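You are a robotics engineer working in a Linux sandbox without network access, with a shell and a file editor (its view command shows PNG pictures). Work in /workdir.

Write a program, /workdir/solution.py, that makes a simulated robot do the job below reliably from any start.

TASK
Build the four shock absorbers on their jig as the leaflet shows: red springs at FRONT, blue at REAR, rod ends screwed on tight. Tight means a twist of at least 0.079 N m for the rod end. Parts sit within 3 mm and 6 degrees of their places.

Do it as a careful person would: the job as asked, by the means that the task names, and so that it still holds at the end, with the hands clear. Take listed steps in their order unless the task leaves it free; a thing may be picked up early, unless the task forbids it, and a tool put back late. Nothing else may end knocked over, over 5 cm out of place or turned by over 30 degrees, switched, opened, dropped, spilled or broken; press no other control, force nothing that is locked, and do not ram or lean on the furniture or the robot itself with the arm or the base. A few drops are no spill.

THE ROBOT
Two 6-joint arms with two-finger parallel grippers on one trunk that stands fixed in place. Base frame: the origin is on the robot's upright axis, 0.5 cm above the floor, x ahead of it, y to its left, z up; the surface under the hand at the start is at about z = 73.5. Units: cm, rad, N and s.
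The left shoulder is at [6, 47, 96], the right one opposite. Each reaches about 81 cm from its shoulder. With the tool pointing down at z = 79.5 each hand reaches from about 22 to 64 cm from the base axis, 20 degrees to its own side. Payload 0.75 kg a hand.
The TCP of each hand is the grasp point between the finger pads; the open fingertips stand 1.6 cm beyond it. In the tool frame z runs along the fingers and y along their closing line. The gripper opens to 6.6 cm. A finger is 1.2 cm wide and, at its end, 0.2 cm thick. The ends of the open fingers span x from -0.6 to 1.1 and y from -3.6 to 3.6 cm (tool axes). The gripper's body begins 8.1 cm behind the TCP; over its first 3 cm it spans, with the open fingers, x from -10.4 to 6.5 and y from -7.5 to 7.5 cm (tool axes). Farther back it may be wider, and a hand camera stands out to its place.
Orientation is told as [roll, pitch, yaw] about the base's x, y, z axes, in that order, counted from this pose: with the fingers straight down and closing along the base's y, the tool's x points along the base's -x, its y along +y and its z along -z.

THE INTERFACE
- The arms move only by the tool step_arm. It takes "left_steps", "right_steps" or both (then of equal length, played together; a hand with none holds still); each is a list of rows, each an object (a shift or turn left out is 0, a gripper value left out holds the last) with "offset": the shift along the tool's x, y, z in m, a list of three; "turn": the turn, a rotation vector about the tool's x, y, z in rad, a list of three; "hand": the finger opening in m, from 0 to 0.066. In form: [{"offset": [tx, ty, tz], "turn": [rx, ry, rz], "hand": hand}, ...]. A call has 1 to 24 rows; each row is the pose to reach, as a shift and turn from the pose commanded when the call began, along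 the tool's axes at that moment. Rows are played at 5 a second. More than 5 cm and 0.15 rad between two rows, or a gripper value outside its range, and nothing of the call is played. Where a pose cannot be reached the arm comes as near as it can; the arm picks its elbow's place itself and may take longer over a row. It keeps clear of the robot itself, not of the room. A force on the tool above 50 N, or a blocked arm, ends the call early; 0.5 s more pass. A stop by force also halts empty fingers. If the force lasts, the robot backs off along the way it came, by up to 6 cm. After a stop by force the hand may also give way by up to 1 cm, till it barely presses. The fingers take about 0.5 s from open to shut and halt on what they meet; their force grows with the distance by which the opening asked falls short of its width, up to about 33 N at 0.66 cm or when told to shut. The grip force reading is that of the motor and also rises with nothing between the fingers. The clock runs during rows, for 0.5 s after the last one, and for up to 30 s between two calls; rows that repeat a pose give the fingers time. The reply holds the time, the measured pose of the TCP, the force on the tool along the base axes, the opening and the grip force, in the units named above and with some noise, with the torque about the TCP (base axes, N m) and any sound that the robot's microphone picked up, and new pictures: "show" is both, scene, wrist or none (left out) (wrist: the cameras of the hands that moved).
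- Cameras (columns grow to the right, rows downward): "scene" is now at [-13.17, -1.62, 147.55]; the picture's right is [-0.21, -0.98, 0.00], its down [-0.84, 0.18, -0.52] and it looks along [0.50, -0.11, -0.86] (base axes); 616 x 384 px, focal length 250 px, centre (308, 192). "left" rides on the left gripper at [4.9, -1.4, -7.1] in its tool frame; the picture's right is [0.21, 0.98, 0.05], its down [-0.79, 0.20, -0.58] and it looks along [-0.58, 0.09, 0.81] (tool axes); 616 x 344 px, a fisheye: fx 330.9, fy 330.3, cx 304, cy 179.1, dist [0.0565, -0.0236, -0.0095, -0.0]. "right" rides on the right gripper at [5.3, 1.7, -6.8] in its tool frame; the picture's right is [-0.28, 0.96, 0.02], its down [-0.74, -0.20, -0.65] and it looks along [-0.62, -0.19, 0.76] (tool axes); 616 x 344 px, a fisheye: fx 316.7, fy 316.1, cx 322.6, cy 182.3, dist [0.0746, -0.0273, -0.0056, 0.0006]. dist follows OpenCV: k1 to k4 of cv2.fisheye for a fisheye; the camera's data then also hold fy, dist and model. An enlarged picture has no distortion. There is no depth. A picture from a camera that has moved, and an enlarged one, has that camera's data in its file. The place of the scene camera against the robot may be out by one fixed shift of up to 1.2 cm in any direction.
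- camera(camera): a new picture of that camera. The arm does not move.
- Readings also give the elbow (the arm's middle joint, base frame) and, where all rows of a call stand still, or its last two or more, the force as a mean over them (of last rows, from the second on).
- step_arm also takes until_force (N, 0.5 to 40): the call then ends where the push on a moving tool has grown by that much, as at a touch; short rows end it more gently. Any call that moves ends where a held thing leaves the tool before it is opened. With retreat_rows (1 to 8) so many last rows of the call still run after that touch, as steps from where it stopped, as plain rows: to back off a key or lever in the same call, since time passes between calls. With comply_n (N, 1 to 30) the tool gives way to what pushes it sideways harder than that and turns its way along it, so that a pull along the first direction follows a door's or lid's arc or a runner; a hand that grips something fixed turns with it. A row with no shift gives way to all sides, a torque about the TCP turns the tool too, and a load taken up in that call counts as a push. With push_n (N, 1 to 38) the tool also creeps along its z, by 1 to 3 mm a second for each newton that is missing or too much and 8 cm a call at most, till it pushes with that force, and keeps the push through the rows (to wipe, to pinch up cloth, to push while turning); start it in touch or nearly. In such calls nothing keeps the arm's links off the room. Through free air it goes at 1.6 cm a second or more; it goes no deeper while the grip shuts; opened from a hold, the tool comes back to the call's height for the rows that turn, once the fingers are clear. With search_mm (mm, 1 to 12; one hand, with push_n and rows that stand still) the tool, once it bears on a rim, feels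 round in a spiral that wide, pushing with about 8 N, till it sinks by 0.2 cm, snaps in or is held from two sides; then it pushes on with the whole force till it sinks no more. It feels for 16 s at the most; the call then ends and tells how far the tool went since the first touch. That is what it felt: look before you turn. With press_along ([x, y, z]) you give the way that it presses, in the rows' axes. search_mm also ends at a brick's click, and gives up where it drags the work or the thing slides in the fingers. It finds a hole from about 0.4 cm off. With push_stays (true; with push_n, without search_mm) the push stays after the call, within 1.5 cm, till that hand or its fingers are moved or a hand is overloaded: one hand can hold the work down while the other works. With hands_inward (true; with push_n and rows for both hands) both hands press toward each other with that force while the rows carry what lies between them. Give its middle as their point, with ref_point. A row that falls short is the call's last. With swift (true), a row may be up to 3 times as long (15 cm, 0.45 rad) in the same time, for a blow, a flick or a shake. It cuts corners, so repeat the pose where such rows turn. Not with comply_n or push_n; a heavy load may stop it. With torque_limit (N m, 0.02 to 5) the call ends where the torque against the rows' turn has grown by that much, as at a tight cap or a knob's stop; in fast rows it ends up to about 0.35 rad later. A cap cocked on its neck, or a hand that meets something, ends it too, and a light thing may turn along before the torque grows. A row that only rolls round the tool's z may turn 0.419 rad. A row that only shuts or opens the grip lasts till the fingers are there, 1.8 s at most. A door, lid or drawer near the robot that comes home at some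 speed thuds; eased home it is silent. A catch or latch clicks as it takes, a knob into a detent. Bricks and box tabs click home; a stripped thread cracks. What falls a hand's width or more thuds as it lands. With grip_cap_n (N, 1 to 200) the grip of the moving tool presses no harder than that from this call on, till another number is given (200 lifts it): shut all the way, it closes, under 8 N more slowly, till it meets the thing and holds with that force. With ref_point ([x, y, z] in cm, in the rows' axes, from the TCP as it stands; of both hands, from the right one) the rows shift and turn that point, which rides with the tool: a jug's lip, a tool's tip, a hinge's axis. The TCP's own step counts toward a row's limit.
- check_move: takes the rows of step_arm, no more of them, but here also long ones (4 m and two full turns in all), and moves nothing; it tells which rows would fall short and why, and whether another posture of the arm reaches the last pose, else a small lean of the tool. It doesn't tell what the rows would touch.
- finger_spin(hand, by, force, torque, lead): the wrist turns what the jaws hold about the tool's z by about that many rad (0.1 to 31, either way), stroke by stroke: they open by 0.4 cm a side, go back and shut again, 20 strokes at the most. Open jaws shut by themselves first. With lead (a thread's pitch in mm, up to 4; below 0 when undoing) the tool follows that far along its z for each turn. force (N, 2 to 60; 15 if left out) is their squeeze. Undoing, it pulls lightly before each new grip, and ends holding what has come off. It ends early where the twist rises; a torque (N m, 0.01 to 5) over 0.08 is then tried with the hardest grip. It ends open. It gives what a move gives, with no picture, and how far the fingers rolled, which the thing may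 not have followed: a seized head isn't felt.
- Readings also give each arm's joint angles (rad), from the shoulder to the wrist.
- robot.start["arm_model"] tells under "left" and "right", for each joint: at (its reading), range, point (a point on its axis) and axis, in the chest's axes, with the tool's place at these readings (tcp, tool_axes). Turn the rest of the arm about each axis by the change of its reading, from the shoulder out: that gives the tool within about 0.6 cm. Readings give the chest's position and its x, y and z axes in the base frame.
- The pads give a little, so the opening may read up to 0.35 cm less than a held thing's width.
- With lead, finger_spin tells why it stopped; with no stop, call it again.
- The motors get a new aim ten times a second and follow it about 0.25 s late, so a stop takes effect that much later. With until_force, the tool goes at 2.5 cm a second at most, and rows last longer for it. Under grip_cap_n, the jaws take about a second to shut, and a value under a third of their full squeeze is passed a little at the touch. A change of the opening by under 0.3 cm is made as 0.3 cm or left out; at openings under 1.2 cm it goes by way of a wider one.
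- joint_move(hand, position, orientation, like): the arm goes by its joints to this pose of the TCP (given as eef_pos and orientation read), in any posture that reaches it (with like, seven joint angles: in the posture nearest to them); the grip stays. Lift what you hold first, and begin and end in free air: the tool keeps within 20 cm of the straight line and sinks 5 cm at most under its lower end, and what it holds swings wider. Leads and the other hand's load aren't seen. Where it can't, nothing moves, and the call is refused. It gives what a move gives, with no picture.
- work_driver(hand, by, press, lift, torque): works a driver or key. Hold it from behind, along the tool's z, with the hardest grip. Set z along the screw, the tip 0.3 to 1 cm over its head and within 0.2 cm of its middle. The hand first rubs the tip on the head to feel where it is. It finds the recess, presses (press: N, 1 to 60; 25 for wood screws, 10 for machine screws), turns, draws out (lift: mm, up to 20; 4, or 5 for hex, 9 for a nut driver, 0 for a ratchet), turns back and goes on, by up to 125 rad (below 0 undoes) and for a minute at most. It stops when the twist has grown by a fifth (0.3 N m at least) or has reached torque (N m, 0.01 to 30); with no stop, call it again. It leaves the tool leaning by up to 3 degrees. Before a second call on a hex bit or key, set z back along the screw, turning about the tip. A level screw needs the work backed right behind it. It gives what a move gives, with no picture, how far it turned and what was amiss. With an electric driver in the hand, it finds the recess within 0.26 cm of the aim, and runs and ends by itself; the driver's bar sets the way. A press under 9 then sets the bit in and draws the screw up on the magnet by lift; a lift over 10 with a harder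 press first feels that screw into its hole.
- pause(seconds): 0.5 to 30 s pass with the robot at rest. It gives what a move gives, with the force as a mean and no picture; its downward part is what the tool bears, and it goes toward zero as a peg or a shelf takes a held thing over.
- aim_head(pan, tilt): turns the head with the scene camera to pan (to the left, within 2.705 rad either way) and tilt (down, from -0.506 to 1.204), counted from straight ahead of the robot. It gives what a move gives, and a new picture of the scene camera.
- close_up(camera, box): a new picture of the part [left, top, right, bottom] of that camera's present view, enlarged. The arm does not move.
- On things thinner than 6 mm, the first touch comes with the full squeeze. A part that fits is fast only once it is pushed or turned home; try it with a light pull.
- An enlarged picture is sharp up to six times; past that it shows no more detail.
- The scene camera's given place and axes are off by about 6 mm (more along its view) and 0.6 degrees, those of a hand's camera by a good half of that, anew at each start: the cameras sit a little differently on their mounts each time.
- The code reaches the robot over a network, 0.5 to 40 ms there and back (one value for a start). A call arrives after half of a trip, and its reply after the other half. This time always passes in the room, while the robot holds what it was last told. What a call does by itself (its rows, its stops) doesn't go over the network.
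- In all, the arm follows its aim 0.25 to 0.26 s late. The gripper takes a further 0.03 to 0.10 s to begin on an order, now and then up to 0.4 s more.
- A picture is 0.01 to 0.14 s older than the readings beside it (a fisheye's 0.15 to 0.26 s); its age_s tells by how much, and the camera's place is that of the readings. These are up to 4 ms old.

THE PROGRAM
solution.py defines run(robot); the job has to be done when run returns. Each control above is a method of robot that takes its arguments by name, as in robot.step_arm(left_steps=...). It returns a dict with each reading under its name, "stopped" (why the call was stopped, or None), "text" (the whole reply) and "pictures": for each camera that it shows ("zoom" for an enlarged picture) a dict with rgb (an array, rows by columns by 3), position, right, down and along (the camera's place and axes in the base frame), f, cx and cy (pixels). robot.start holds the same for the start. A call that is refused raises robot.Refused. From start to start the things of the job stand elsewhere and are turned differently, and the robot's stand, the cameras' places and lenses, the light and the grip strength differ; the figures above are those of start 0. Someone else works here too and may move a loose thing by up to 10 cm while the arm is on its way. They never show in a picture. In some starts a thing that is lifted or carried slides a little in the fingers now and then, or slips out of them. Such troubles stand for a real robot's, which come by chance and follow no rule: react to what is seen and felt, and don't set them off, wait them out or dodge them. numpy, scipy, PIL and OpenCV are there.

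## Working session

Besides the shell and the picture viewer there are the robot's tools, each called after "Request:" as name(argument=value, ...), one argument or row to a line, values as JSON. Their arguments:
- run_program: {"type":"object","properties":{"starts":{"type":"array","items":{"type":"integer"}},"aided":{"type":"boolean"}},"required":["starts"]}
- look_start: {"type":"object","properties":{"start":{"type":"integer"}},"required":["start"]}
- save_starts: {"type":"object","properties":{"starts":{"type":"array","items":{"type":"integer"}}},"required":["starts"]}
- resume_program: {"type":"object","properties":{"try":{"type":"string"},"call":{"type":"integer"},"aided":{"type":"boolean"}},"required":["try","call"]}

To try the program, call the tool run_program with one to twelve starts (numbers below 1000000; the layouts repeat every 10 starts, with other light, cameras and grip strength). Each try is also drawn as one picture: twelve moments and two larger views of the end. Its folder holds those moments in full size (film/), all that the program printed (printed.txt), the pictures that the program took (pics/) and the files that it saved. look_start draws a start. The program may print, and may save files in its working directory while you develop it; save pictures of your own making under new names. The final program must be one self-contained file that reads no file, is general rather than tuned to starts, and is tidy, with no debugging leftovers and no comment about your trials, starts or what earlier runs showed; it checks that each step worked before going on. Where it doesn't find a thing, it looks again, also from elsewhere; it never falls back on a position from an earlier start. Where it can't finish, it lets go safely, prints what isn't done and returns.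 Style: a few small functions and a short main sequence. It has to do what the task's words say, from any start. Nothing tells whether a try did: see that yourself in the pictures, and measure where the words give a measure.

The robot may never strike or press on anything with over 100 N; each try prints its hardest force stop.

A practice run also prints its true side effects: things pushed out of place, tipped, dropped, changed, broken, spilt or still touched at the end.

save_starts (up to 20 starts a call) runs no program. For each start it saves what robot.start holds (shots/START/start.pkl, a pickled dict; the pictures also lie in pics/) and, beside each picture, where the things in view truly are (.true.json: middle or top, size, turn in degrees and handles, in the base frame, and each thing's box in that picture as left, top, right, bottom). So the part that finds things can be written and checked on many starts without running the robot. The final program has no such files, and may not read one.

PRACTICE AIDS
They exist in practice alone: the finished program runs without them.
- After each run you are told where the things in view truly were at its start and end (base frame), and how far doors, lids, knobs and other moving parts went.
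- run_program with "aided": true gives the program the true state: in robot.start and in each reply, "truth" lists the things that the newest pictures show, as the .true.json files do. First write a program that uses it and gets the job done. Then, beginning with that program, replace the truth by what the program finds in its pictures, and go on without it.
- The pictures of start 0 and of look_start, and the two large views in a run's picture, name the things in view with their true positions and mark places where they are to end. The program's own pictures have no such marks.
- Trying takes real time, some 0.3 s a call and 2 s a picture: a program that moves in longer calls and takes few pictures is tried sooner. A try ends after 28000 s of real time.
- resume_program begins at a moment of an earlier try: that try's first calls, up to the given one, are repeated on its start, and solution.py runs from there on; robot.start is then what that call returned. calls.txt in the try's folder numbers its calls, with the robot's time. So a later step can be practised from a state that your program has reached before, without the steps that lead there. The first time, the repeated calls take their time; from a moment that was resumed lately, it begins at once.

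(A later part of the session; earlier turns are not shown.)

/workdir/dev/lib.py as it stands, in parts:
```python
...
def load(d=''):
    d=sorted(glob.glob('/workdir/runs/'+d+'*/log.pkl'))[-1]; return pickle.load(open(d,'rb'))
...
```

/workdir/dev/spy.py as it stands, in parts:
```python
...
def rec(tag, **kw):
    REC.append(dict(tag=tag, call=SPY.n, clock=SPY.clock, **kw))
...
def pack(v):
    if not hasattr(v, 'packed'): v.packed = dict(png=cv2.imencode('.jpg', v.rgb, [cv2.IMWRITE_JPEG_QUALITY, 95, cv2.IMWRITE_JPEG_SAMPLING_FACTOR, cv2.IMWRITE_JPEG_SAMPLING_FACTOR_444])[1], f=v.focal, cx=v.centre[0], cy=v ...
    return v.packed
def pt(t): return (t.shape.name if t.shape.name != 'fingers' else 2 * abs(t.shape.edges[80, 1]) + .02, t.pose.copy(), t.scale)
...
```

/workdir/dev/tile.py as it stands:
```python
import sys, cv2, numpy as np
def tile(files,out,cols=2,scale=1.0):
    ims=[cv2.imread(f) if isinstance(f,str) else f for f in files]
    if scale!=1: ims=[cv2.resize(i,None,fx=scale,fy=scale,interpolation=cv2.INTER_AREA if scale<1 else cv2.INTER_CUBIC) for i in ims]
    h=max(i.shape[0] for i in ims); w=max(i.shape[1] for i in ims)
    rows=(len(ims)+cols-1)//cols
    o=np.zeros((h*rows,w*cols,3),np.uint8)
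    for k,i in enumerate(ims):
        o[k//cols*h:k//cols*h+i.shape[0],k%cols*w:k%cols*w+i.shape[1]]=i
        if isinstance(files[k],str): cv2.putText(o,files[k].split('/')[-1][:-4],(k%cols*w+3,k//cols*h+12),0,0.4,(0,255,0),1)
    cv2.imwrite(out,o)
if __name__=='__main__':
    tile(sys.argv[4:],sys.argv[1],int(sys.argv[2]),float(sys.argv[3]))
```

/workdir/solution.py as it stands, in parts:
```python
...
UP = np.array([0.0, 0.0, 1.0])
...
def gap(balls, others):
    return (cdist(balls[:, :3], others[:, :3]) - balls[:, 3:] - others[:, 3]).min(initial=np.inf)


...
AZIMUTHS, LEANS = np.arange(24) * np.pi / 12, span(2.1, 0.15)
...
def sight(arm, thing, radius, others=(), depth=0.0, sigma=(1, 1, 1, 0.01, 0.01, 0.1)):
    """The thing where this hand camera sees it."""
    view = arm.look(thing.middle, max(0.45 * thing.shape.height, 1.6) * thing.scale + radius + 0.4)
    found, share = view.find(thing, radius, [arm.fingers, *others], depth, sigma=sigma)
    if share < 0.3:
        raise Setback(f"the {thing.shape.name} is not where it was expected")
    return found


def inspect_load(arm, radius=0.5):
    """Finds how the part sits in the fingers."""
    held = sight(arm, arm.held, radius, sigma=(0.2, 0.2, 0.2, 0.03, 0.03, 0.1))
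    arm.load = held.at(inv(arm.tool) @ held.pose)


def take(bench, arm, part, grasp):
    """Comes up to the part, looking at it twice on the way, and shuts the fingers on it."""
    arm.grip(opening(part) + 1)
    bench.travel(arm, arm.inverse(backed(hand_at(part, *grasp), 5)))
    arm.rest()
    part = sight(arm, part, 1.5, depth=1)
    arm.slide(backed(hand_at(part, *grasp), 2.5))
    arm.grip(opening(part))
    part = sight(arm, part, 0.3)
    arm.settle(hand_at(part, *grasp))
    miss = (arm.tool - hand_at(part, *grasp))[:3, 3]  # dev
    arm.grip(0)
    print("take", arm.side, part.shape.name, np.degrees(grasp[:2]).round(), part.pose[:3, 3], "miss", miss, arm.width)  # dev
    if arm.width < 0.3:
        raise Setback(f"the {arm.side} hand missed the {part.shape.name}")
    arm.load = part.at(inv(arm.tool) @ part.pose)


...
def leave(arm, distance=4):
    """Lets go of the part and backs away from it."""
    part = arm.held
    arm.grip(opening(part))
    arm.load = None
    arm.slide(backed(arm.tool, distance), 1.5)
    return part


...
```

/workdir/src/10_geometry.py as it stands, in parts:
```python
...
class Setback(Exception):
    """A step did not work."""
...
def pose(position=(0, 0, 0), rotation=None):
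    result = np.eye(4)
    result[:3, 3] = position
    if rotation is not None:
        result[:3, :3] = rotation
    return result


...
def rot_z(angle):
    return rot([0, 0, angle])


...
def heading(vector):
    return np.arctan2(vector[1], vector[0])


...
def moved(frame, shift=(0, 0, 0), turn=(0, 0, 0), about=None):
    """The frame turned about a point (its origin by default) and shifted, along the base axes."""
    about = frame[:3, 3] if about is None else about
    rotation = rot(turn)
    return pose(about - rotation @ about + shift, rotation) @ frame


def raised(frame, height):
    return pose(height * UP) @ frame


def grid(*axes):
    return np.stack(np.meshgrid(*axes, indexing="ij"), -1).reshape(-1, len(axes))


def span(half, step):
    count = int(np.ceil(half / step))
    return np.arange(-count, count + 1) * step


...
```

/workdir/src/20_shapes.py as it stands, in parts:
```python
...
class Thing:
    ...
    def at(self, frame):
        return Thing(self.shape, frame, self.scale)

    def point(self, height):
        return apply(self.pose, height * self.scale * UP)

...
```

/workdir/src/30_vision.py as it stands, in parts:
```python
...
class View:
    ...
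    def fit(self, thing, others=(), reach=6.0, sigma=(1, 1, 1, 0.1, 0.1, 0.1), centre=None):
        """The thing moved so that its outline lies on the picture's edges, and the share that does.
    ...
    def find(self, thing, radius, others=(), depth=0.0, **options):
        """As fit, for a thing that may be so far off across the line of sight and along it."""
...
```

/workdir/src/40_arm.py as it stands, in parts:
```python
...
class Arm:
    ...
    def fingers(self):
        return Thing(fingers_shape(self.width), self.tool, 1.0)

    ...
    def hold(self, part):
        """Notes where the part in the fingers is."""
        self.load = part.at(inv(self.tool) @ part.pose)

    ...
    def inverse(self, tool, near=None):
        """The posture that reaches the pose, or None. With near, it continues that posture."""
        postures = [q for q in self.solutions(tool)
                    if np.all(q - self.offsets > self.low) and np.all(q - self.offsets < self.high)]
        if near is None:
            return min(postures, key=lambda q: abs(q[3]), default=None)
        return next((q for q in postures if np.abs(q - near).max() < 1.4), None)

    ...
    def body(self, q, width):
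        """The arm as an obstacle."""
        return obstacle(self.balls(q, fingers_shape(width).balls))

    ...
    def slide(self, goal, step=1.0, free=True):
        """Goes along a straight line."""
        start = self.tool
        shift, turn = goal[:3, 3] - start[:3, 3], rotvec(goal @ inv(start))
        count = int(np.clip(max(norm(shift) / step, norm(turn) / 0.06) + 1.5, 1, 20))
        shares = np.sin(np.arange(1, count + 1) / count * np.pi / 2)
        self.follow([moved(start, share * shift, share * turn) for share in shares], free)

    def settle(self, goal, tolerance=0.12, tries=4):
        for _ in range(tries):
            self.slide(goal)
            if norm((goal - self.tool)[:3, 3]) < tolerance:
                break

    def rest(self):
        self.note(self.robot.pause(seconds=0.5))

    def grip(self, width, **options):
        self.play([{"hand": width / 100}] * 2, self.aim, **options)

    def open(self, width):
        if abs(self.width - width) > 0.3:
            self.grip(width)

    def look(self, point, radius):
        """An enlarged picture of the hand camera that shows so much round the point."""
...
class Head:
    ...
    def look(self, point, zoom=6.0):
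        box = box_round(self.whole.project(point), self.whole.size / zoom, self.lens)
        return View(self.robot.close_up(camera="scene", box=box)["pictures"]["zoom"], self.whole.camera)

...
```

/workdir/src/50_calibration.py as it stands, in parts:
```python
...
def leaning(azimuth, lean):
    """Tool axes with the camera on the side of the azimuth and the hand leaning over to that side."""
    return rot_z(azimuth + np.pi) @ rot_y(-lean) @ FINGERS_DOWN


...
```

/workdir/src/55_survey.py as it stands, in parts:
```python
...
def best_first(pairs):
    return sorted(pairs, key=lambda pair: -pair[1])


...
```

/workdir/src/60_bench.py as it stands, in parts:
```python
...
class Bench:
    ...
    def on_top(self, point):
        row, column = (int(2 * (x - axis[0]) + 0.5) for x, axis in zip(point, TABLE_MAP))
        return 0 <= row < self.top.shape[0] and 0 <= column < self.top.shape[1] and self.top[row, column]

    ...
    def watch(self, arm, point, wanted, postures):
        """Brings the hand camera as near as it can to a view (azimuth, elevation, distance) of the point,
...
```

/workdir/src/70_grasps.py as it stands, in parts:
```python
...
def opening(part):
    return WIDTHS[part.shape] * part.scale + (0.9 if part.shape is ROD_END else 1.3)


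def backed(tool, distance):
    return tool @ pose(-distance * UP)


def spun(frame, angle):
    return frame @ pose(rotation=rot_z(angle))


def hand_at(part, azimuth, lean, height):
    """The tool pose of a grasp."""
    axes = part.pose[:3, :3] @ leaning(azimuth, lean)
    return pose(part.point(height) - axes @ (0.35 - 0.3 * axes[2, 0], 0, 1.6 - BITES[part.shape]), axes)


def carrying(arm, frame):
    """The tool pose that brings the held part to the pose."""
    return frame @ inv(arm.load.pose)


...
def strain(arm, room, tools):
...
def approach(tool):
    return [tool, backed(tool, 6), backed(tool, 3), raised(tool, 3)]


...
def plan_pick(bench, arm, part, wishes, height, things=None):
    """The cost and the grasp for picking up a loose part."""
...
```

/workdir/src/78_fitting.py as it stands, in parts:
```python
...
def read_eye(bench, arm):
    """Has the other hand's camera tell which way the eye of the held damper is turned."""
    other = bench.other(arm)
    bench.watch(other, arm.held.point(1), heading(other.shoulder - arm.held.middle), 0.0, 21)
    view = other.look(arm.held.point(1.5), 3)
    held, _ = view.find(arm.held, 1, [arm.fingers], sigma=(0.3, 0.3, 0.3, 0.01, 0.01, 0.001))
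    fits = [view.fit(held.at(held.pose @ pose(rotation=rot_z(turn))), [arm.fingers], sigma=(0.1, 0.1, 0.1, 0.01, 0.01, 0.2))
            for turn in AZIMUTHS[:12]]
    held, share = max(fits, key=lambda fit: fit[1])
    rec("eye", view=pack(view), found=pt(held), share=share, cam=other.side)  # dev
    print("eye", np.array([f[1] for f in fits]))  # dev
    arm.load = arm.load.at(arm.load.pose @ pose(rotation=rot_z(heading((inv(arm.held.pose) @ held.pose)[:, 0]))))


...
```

```bash
cd /workdir && cat dev/lib.py dev/sv2.py && cat runs/020*/printed.txt | cut -c1-220 && ls runs/020*
```

```text
import glob,sys,pickle,time
for f in sorted(glob.glob('/workdir/src/[0-8]*.py')): exec(compile(open(f).read(),f,'exec'))
from tile import tile
np.set_printoptions(precision=3,suppress=True,linewidth=200)
def camT(p): return pose(p['position'],Rotation.from_matrix(np.c_[p['right'],p['down'],p['along']]).as_matrix())
def draw(v,things,others=(),gain=1.4,crop=None,k=1,col=(0,255,0)):
    im=np.clip(v.rgb[:,:,::-1]*gain,0,255).astype(np.uint8).copy()
    U=np.vstack([v.project(v.outline(t,[o for o in others if o is not t])[0]) for t in things]) if things else np.zeros((0,2))
    if crop and len(U):
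        c=np.clip((U.min(0)+U.max(0))/2,crop/2,v.size-crop/2); o=(c-crop/2).astype(int); im=im[o[1]:o[1]+crop,o[0]:o[0]+crop]; U=U-o
    if k!=1: im=cv2.resize(im,None,fx=k,fy=k,interpolation=cv2.INTER_CUBIC if k>1 else cv2.INTER_AREA); U=(U+.5)*k-.5
    im=im.copy()
    for u in U:
        if 0<=u[0]<im.shape[1]-1 and 0<=u[1]<im.shape[0]-1: im[int(u[1]+.5),int(u[0]+.5)]=col
    return im
def outline_all(v,thing):
    edges = thing.shape.edges
    points = apply(thing.pose, edges[:, :3] * thing.scale)
    tangents, radius = edges[:, 3:6] @ thing.pose[:3, :3].T, edges[:, 6:] * thing.scale
    toward = v.camera[:3, 3] - points
    toward -= tangents * np.sum(toward * tangents, 1, keepdims=True)
    ratio = np.clip(radius / norm(toward, axis=1, keepdims=True), -1, 1)
    points += radius * (np.cross(tangents, unit(toward)) * np.sqrt(1 - ratio ** 2) + unit(toward) * ratio)
    return points,tangents
def shapefit(build,g,free,obs,widths=(6,4,2.5,1.5,1,1),extra=None,sig=None,gsig=0.3):
    """obs: list of dict(v,T,s,arg,others)"""
    g=np.array(g,float); free=list(free); nf=len(free); g0=g.copy()
    for w in widths:
        A=[];b=[]
        for i,o in enumerate(obs):
            v=o['v']; t=Thing(build(g,o.get('arg')),o['T'],o['s']); P,Tn=outline_all(v,t)
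            keep=v.shows(v.project(P))&~v.hidden(P,[t,*o.get('others',())]); P=P[keep]; N=v.normals(P,Tn[keep]); U=v.project(P)
            off,st=v.crossings(U,N,int(3*w)+1); m=st*np.exp(-.5*(off/w)**2); j=m.argmax(1); k=np.arange(len(j)); d=off[k,j]; wt=np.sqrt(m[k,j]/(1+(d/(0.4*w))**2))/(0.4*w)
            sl=np.array([np.sum((v.project(P+1e-3*a)-U)*N,1) for a in np.eye(3)]).T/1e-3
            J=np.zeros((len(P),nf+6*len(obs))); J[:,nf+6*i:nf+6*i+6]=np.c_[sl,np.cross(P-o['T'][:3,3],sl)]
            for c,f in enumerate(free):
                g2=g.copy(); g2[f]+=1e-4; P2=outline_all(v,Thing(build(g2,o.get('arg')),o['T'],o['s']))[0][keep]; J[:,c]=np.sum((P2-P)*sl,1)/1e-4
            A.append(J*wt[:,None]); b.append(d*wt); o['q']=m[k,j].mean(); o['res']=np.median(abs(d[m[k,j]>.3]))
            Z=np.zeros((6,J.shape[1])); Z[:,nf+6*i:nf+6*i+6]=np.diag(1/np.array(sig or [1,1,1,.1,.1,.1])); A.append(Z); b.append(np.zeros(6))
        Z=np.zeros((nf,J.shape[1])); Z[:,:nf]=np.eye(nf)/gsig; A.append(Z); b.append((g0-g)[free]/gsig)
        x=np.linalg.lstsq(np.vstack(A),np.concatenate(b),rcond=None)[0]; g[free]+=x[:nf]
        for i,o in enumerate(obs): o['T']=moved(o['T'],x[nf+6*i:nf+6*i+3],x[nf+6*i+3:nf+6*i+6])
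    return g
def load(d=''):
    d=sorted(glob.glob('/workdir/runs/'+d+'*/log.pkl'))[-1]; return pickle.load(open(d,'rb'))
def unpack(p): return View(dict(p,rgb=cv2.imdecode(p['png'],1)),p['camera'].copy())
def gm(v,g=.7): return np.clip(255*(v.rgb[:,:,::-1]/255.)**g,0,255).astype(np.uint8)

SH={s.name:s for s in list(globals().values()) if isinstance(s,Shape)}
def ut(p): return p and Thing(SH[p[0]] if isinstance(p[0],str) else fingers_shape(p[0]),p[1].copy(),p[2])
def show(recs,out='a.png',cols=5,size=400,gain=1.4,key='found',dots=True):
    ims=[]
    for r in recs:
        v=unpack(r['view']); th=[ut(r[key])] if key in r and dots else []
        im=draw(v,th,[ut(o) for o in r.get('others',())],gain=gain,k=size/v.size.max())
        if r.get('cam',r.get('side'))!='scene': im=im[::-1,::-1].copy()
        cv2.putText(im,'%d %s %.2f'%(r['call'],r.get('cam',r.get('side',''))[:1],r.get('share',0)),(3,14),0,.5,(255,0,255),1); ims.append(im)
    tile(ims,out,cols)
def pan(s):
    p=pickle.load(open('/workdir/dev/pans.pkl','rb'))[s]; return View(dict(p,rgb=cv2.imread(f'/workdir/dev/pan{s}.png')[:,:,::-1].copy()),p['camera'].copy()),p['truth']
import json
def pic(f):
    p=json.load(open(f[:-4]+'.json')); p['rgb']=cv2.imread(f)[:,:,::-1].copy(); return p
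class Replay:
    def __init__(s,d): s.f=[f for f in sorted(glob.glob('/workdir/runs/'+d+'/pics/*.png')) if '/000_' not in f]
    def aim_head(s,**k): return {'pictures':{'scene':pic(s.f.pop(0))}}
    def close_up(s,**k): return {'pictures':{'zoom':pic(s.f.pop(0))}}
class Tape:
    """Plays a logged try back to the program."""
    class Refused(Exception): pass
    def __init__(s,prefix):
        d=sorted(glob.glob('/workdir/runs/'+prefix+'*/log.pkl'))[-1][:-8]; s.R,C=load(prefix); s.C={c[0]:c for c in C}; s.n=0
        s.f=[f for f in sorted(glob.glob(d+'/pics/*.png')) if '/000_' not in f]; s.start=pickle.load(open('/workdir/shots/%s/start.pkl'%d.split('start')[-1],'rb'))
    def __getattr__(s,name):
        def call(**k):
            s.n+=1
            if name=='close_up': return {'pictures':{'zoom':pic(s.f.pop(0))}}
            assert s.C[s.n][1]==name,(s.n,name); r=dict(s.C[s.n][3])
            if name=='aim_head': r['pictures']={'scene':pic(s.f.pop(0))}
            return r
        return call
def pan2(s):
    v,_=pan(s); p=pickle.load(open('/workdir/dev/pans2.pkl','rb'))[s]; v.camera[:]=p['cam']; return v,Thing(JIG,*p['jig']),p['table'],[ut(t) for t in p['things']]
def world(s):
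    w=pickle.load(open('/workdir/dev/worlds.pkl','rb'))[s]; b=Bench.__new__(Bench); b.table=w['table']; b.jig=Thing(JIG,*w['jig']); b.scale=b.jig.scale; b.top=w['top']
    b.loose=[ut(t) for t in w['loose']]; b.strips=[ut(t) for t in w['strips']]; b.fixtures=[obstacle(w['wall'])]; b.clutter=obstacle(w['clutter']); b.stacks=[[],[],[],[]]; return b
from lib import *
ims=[];maps=[];out=[]
for s in range(10):
    v,jig,z,T=pan2(s); b=Bench.__new__(Bench); b.table=z; b.jig=jig; b.scale=jig.scale; b.top=None; b.loose=[]; b.fixtures=[]; b.strips=[]; b.stacks=[[],[],[],[]]
    t0=time.time(); SCORES.clear(); survey(b,v); print('==',s,round(time.time()-t0,1),[b.missing(k) for k in COUNTS],'err',max(min(norm(t.middle-p.middle) for p in b.loose if p.shape is t.shape) for t in T).round(2),len(b.clutter.balls),len(b.fixtures[0].balls))
    print(' | '.join(' '.join(['%d'%(100*q) for p,q in SCORES if p.shape is k][:COUNTS[k]+1]) for k in COUNTS))
    ims+=[draw(v,[p],crop=64,k=3,gain=1.8) for p,q in SCORES if p.shape is ROD_END][:5]
    G=grid(np.arange(88,16,-.3),np.arange(58,-75,-.3),[z]); U=v.project(G).reshape(240,-1,2).astype(np.float32)
    im=cv2.remap(cv2.GaussianBlur(gm(v,.8),(0,0),1.5),U,None,cv2.INTER_LINEAR)
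    for t,c in ((b.clutter,(0,0,255)),(b.fixtures[0],(255,0,0)),*[(k,(0,255,0)) for k in b.strips]):
        for x,y,h,r in t.balls:
            if h<z+2: cv2.circle(im,(int((58-y)/.3),int((88-x)/.3)),int(r/.3),c)
    maps.append(im); out.append(dict(jig=(jig.pose,jig.scale),table=z,top=b.top,loose=[(t.shape.name,t.pose,t.scale) for t in b.loose],strips=[(t.shape.name,t.pose,t.scale) for t in b.strips],wall=b.fixtures[0].balls,clutter=b.clutter.balls))
tile(ims,'a.png',10); tile(maps,'b.png',4); pickle.dump(out,open('worlds.pkl','wb'))
jig [50.4  -5.27 74.37] 0.996 [6, 6] 1.85
table 73.79 73.4 16
[(array([-0.24, -0.29,  0.16,  3.24,  0.23, -2.26]), array([ 0.02, -0.31, -0.08])), (array([ 0.26, -0.  , -0.02,  2.54, -4.31,  0.27]), array([-0.27, -0.26,  0.31]))]
-- calibrated call 61 t 59
take left damper [180.  43.] [38.04 18.46 74.23] miss [-0.03 -0.01 -0.04] 1.84
eye [0.61 0.59 0.58 0.58 0.55 0.57 0.59 0.57 0.54 0.52 0.61 0.62]
-- eye call 79 t 82
hand over -0.16
take right damper [180.  69.] [33.7  -1.84 86.76] miss [ 0.02 -0.    0.03] 1.86
-- handed call 95 t 102
fit right damper 3 ease 0.28 az -93.0 [ 0.27  1.09  1.4  -1.54 -1.11  0.7 ]
    r [ 0.01 -0.25  1.51] 0.65    l [-0.05 -0.09  1.51] 0.67  => [ 0.04 -0.12  1.48] tilt 0.5 101
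    r [-0.1  -0.09  0.16] 0.6    l [-0.2  -0.05  0.18] 0.64  => [-0.09 -0.08  0.14] tilt 0.2 106
    r [-0.03 -0.08 -0.7 ] 0.54    l [-0.18  0.03 -0.66] 0.64  => [-0.02 -0.01 -0.71] tilt 0.3 109
  peck [ 0.02 -0.06 -0.7 ]
  down [0.   0.06 0.13]
seated [ 0.17 -0.11  0.12] 0.62
-- damper call 115 t 129
1.0835078780248384
take right collar [180.  26.] [ 26.68 -31.23  73.77] miss [-0.04  0.08 -0.01] 2.78
fit right collar 3 ease 1.0 az -92.0 [ 0.48  0.88  1.2   0.51  0.9  -1.36]
    r [-0.04 -0.17  1.35] 0.65    l [-0.15 -0.08  1.32] 0.65  => [-0.02 -0.11  1.32] tilt 0.3 134
    r [-0.07 -0.09  0.98] 0.7    l [-0.21  0.06  0.93] 0.6  => [-0.05  0.02  0.9 ] tilt 0.2 138
    r [-0.05 -0.12  0.32] 0.65    l [-0.36  0.04  0.3 ] 0.66  => [-0.03 -0.04  0.25] tilt 0.3 142
    r [ 0.   -0.11 -0.76] 0.74    l [-0.27  0.02 -0.67] 0.68  => [ 0.01 -0.05 -0.72] tilt 0.2 145
  peck [ 0.03 -0.06 -0.79]
  down [-0.02  0.04 -0.08]
seated [-0.13  0.01  0.16] 0.85
-- collar call 151 t 171
0.15274866441739898
Traceback (most recent call last):
  File "solution.py", line 1093, in run
    try: main(SPY)
         ~~~~^^^^^
  File "solution.py", line 1125, in main
    pick(b,R,p,best_grasp(r)); fit(b,R,k); done(b,R,k)
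    ~~~~^^^^^^^^^^^^^^^^^^^^^
  File "solution.py", line 871, in pick
    take(bench, arm, part, grasp)
    ~~~~^^^^^^^^^^^^^^^^^^^^^^^^^
  File "solution.py", line 860, in take
    part = sight(arm, part, 0.3)
  File "solution.py", line 842, in sight
    raise Setback(f"the {thing.shape.name} is not where it was expected")
<run_path>.Setback: the blue spring is not where it was expected

real time 144 cpu 18 sim 180
calls.txt
film
film.png
log.pkl
pics
printed.txt
solution.py
```

View /workdir/dev/pan5.png

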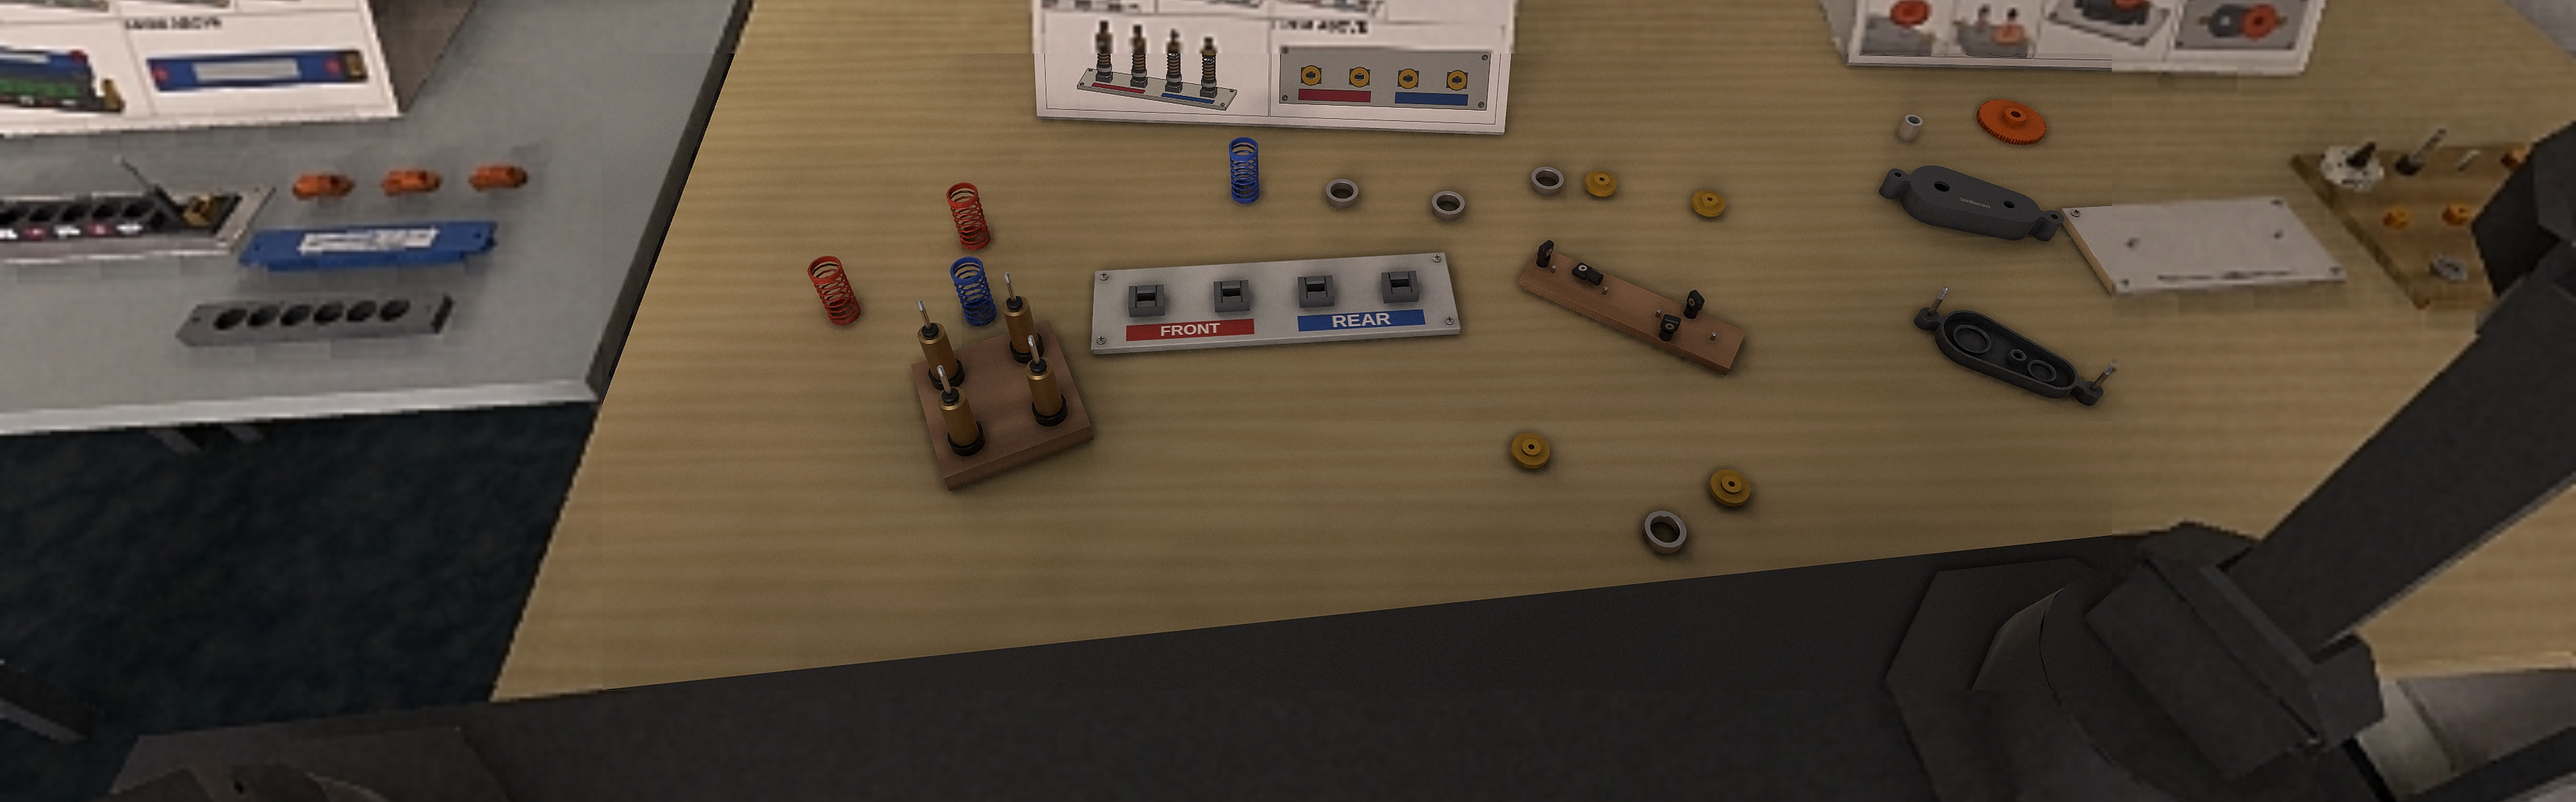

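```bash
cd /workdir && cat > src/75_handling.py <<'EOF'
# ---------------------------------------------------------------- taking, leaving and passing parts

def sight(arm, thing, radius, others=(), depth=0.0, sigma=(1, 1, 1, 0.01, 0.01, 0.1)):
    """The thing where this hand camera sees it."""
    view = arm.look(thing.middle, max(0.45 * thing.shape.height, 1.6) * thing.scale + radius + 0.4)
    found, share = view.find(thing, radius, [arm.fingers, *others], depth, sigma=sigma, centre=thing.middle)
    if share < 0.3:
        raise Setback(f"the {thing.shape.name} is not where it was expected")
    return found


def check_grip(arm):
    if arm.width < 0.25:
        name, arm.load = arm.load.shape.name, None
        raise Setback(f"the {name} is not in the {arm.side} hand")


def inspect_load(arm):
    """Finds how the part sits in the fingers."""
    check_grip(arm)
    arm.hold(sight(arm, arm.held, 0.6, sigma=(0.2, 0.2, 0.2, 0.05, 0.05, 0.1)))


def take(bench, arm, part, grasp, others=()):
    """Comes up to the part, looking at it twice on the way, and shuts the fingers on it."""
    arm.open(opening(part))
    bench.go(arm, backed(hand_at(part, *grasp), 6))
    arm.rest()
    first = part  # dev
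    part = sight(arm, part, 1.5, others, depth=1)
    arm.slide(backed(hand_at(part, *grasp), 2.5))
    part = sight(arm, part, 0.3, others)
    arm.settle(hand_at(part, *grasp))
    miss = (arm.tool - hand_at(part, *grasp))[:3, 3]  # dev
    arm.grip(0)
    print("take", arm.side, part.shape.name, np.degrees(grasp[:2]).round(), grasp[2], part.middle, "off", part.middle - first.middle, "miss", miss, arm.width, SPY.n)  # dev
    arm.hold(part)
    check_grip(arm)


def pick(bench, arm, part, grasp):
    take(bench, arm, part, grasp)
    bench.loose.remove(part)
    arm.slide(raised(arm.tool, 3))
    inspect_load(arm)


def leave(arm, distance=4):
    """Lets go of the part and backs away from it."""
    part = arm.held
    arm.grip(opening(part))
    arm.load = None
    arm.slide(backed(arm.tool, distance), 1.5)
    return part


def plan_station(bench, arm, wishes):
    """The cost and the pose for standing the held part on a free spot, to be taken up again as wished."""
    obstacles = np.vstack([thing.balls for thing in bench.things()])
    room, options = bench.room(arm, opening(arm.load), bench.things()), [(np.inf, None)]
    places = sorted(grid(np.arange(26, 47, 4), span(24, 4), [bench.table]), key=lambda place: norm(place[:2] - (34, 0)))
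    for place in places:
        if not bench.on_top(place - (2, 0, 0)) or gap(np.array([[*place, 3.5]]), obstacles) < 0:
            continue
        frames = [pose(place, rot_z(turn)) for turn in AZIMUTHS]
        cost, frame = least((strain(arm, room, approach(carrying(arm, frame))), frame) for frame in frames)
        if cost < least(options)[0]:
            options.append((cost + plan_fetch(bench, [arm.load.at(frame)], wishes)[0], frame))
        if least(options)[0] < min(wish.min() for wish in wishes.values()) + 0.1 * len(options):
            break
    return least(options)


def put_down(bench, arm, frame):
    bench.go(arm, raised(carrying(arm, frame), 3))
    arm.rest()
    inspect_load(arm)
    arm.settle(raised(carrying(arm, frame), 0.5))
    arm.slide(raised(carrying(arm, frame), -0.25), 0.25, free=False)
    print("put down", arm.side, frame[:3, 3], (arm.held.pose - frame)[:3, 3], SPY.n)  # dev
    frame = moved(frame, (arm.held.pose - frame)[:3, 3] * (1, 1, 0))
    bench.loose.append(leave(arm).at(frame))
    sight(arm, bench.loose[-1], 0.8)


def meeting_place(bench):
    return np.array([34, -2, bench.table + 13])


def offers(bench, arm):
    """Costs and poses for holding out the part between the arms: upright ones first, then others."""
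    room, place = bench.room(arm, opening(arm.load), bench.things(), arm.load), meeting_place(bench)
    upright = [carrying(arm, pose(place, rot_z(turn))) for turn in AZIMUTHS]
    others = [spun(pose(place + 3 * UP, leaning(np.pi - turn * arm.outward, lean)), roll)
              for turn, lean, roll in grid([0.6, 1.2, 1.8], [0.5, 1, 1.5], span(1.6, 0.8))]
    for tools in (upright, others):
        costs = [(strain(arm, room, [tool, backed(tool, 7)]) + 0.3 * (1 + tool[1, 2] * arm.outward), tool) for tool in tools]
        yield [(cost, tool) for cost, tool in costs if cost < WORST and tool[1, 2] * arm.outward < 0]


def read_eye(bench, arm):
    """Has the other hand's camera tell which way the eye of the held damper is turned."""
    bench.go(arm, least(next(offers(bench, arm)))[1])
    other = bench.other(arm)
    bench.watch(other, arm.held.point(1), (heading(other.shoulder - arm.held.middle), 0.0, 21), [arm.posture])
    inspect_load(arm)
    view = other.look(arm.held.point(1.5), 3)
    held, _ = view.find(arm.held, 1, [arm.fingers], sigma=(0.3, 0.3, 0.3, 0.01, 0.01, 0.001))
    fits = [view.fit(held.at(spun(held.pose, turn)), [arm.fingers], sigma=(0.1, 0.1, 0.1, 0.01, 0.01, 0.2))
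            for turn in AZIMUTHS[:12]]
    held, share = best_first(fits)[0]
    rec("eye", view=pack(view), found=pt(held), share=share, cam=other.side)  # dev
    arm.load = arm.load.at(spun(arm.load.pose, heading((inv(arm.held.pose) @ held.pose)[:, 0])))


def plan_hand_over(bench, giver, wishes):
    """The cost, the giver's pose and the taker's grasp for passing the part through the air."""
    taker, options = bench.other(giver), [(np.inf, None, None)]
    for group in offers(bench, giver):
        for cost, tool in group:
            part = giver.load.at(tool @ giver.load.pose)
            things = [*bench.things(), giver.body(giver.inverse(tool), giver.width), giver.body(giver.inverse(tool), opening(part))]
            for height in PINCHES[part.shape]:
                hopeful = np.where(wishes[taker, height] + cost < least(options)[0], wishes[taker, height], np.inf)
                more, grasp = plan_pick(bench, taker, part, hopeful, height, things)
                options.append((cost + more, tool, grasp))
        if least(options)[0] < 2 * WORST:
            break
    return least(options)


def hand_over(bench, giver, tool, grasp):
    taker = bench.other(giver)
    bench.go(giver, tool)
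    giver.rest()
    inspect_load(giver)
    take(bench, taker, giver.held, grasp, [giver.fingers])
    leave(giver, 7)
    inspect_load(taker)


EOF
python3 - <<'EOF'
import json,glob,collections
c=collections.Counter()
for f in glob.glob('/workdir/shots/*/pics/*scene*.true.json')+glob.glob('/workdir/shots/*/*scene*.true.json'):
    d=json.load(open(f)); T=d if isinstance(d,list) else d.get('things',d)
    for t in T: c[t['name'],round(t.get('tilt') or 0,-1)]+=1
print(c)
EOF
```

```text
Counter({('damper', 0): 160, ('preload collar', 0): 159, ('yellow spring cup', 0): 155, ('red coil spring', 0): 80, ('blue coil spring', 0): 80, ('rod end', 0): 3, ('rod end', 100): 2, ('rod end', 90): 1})
```

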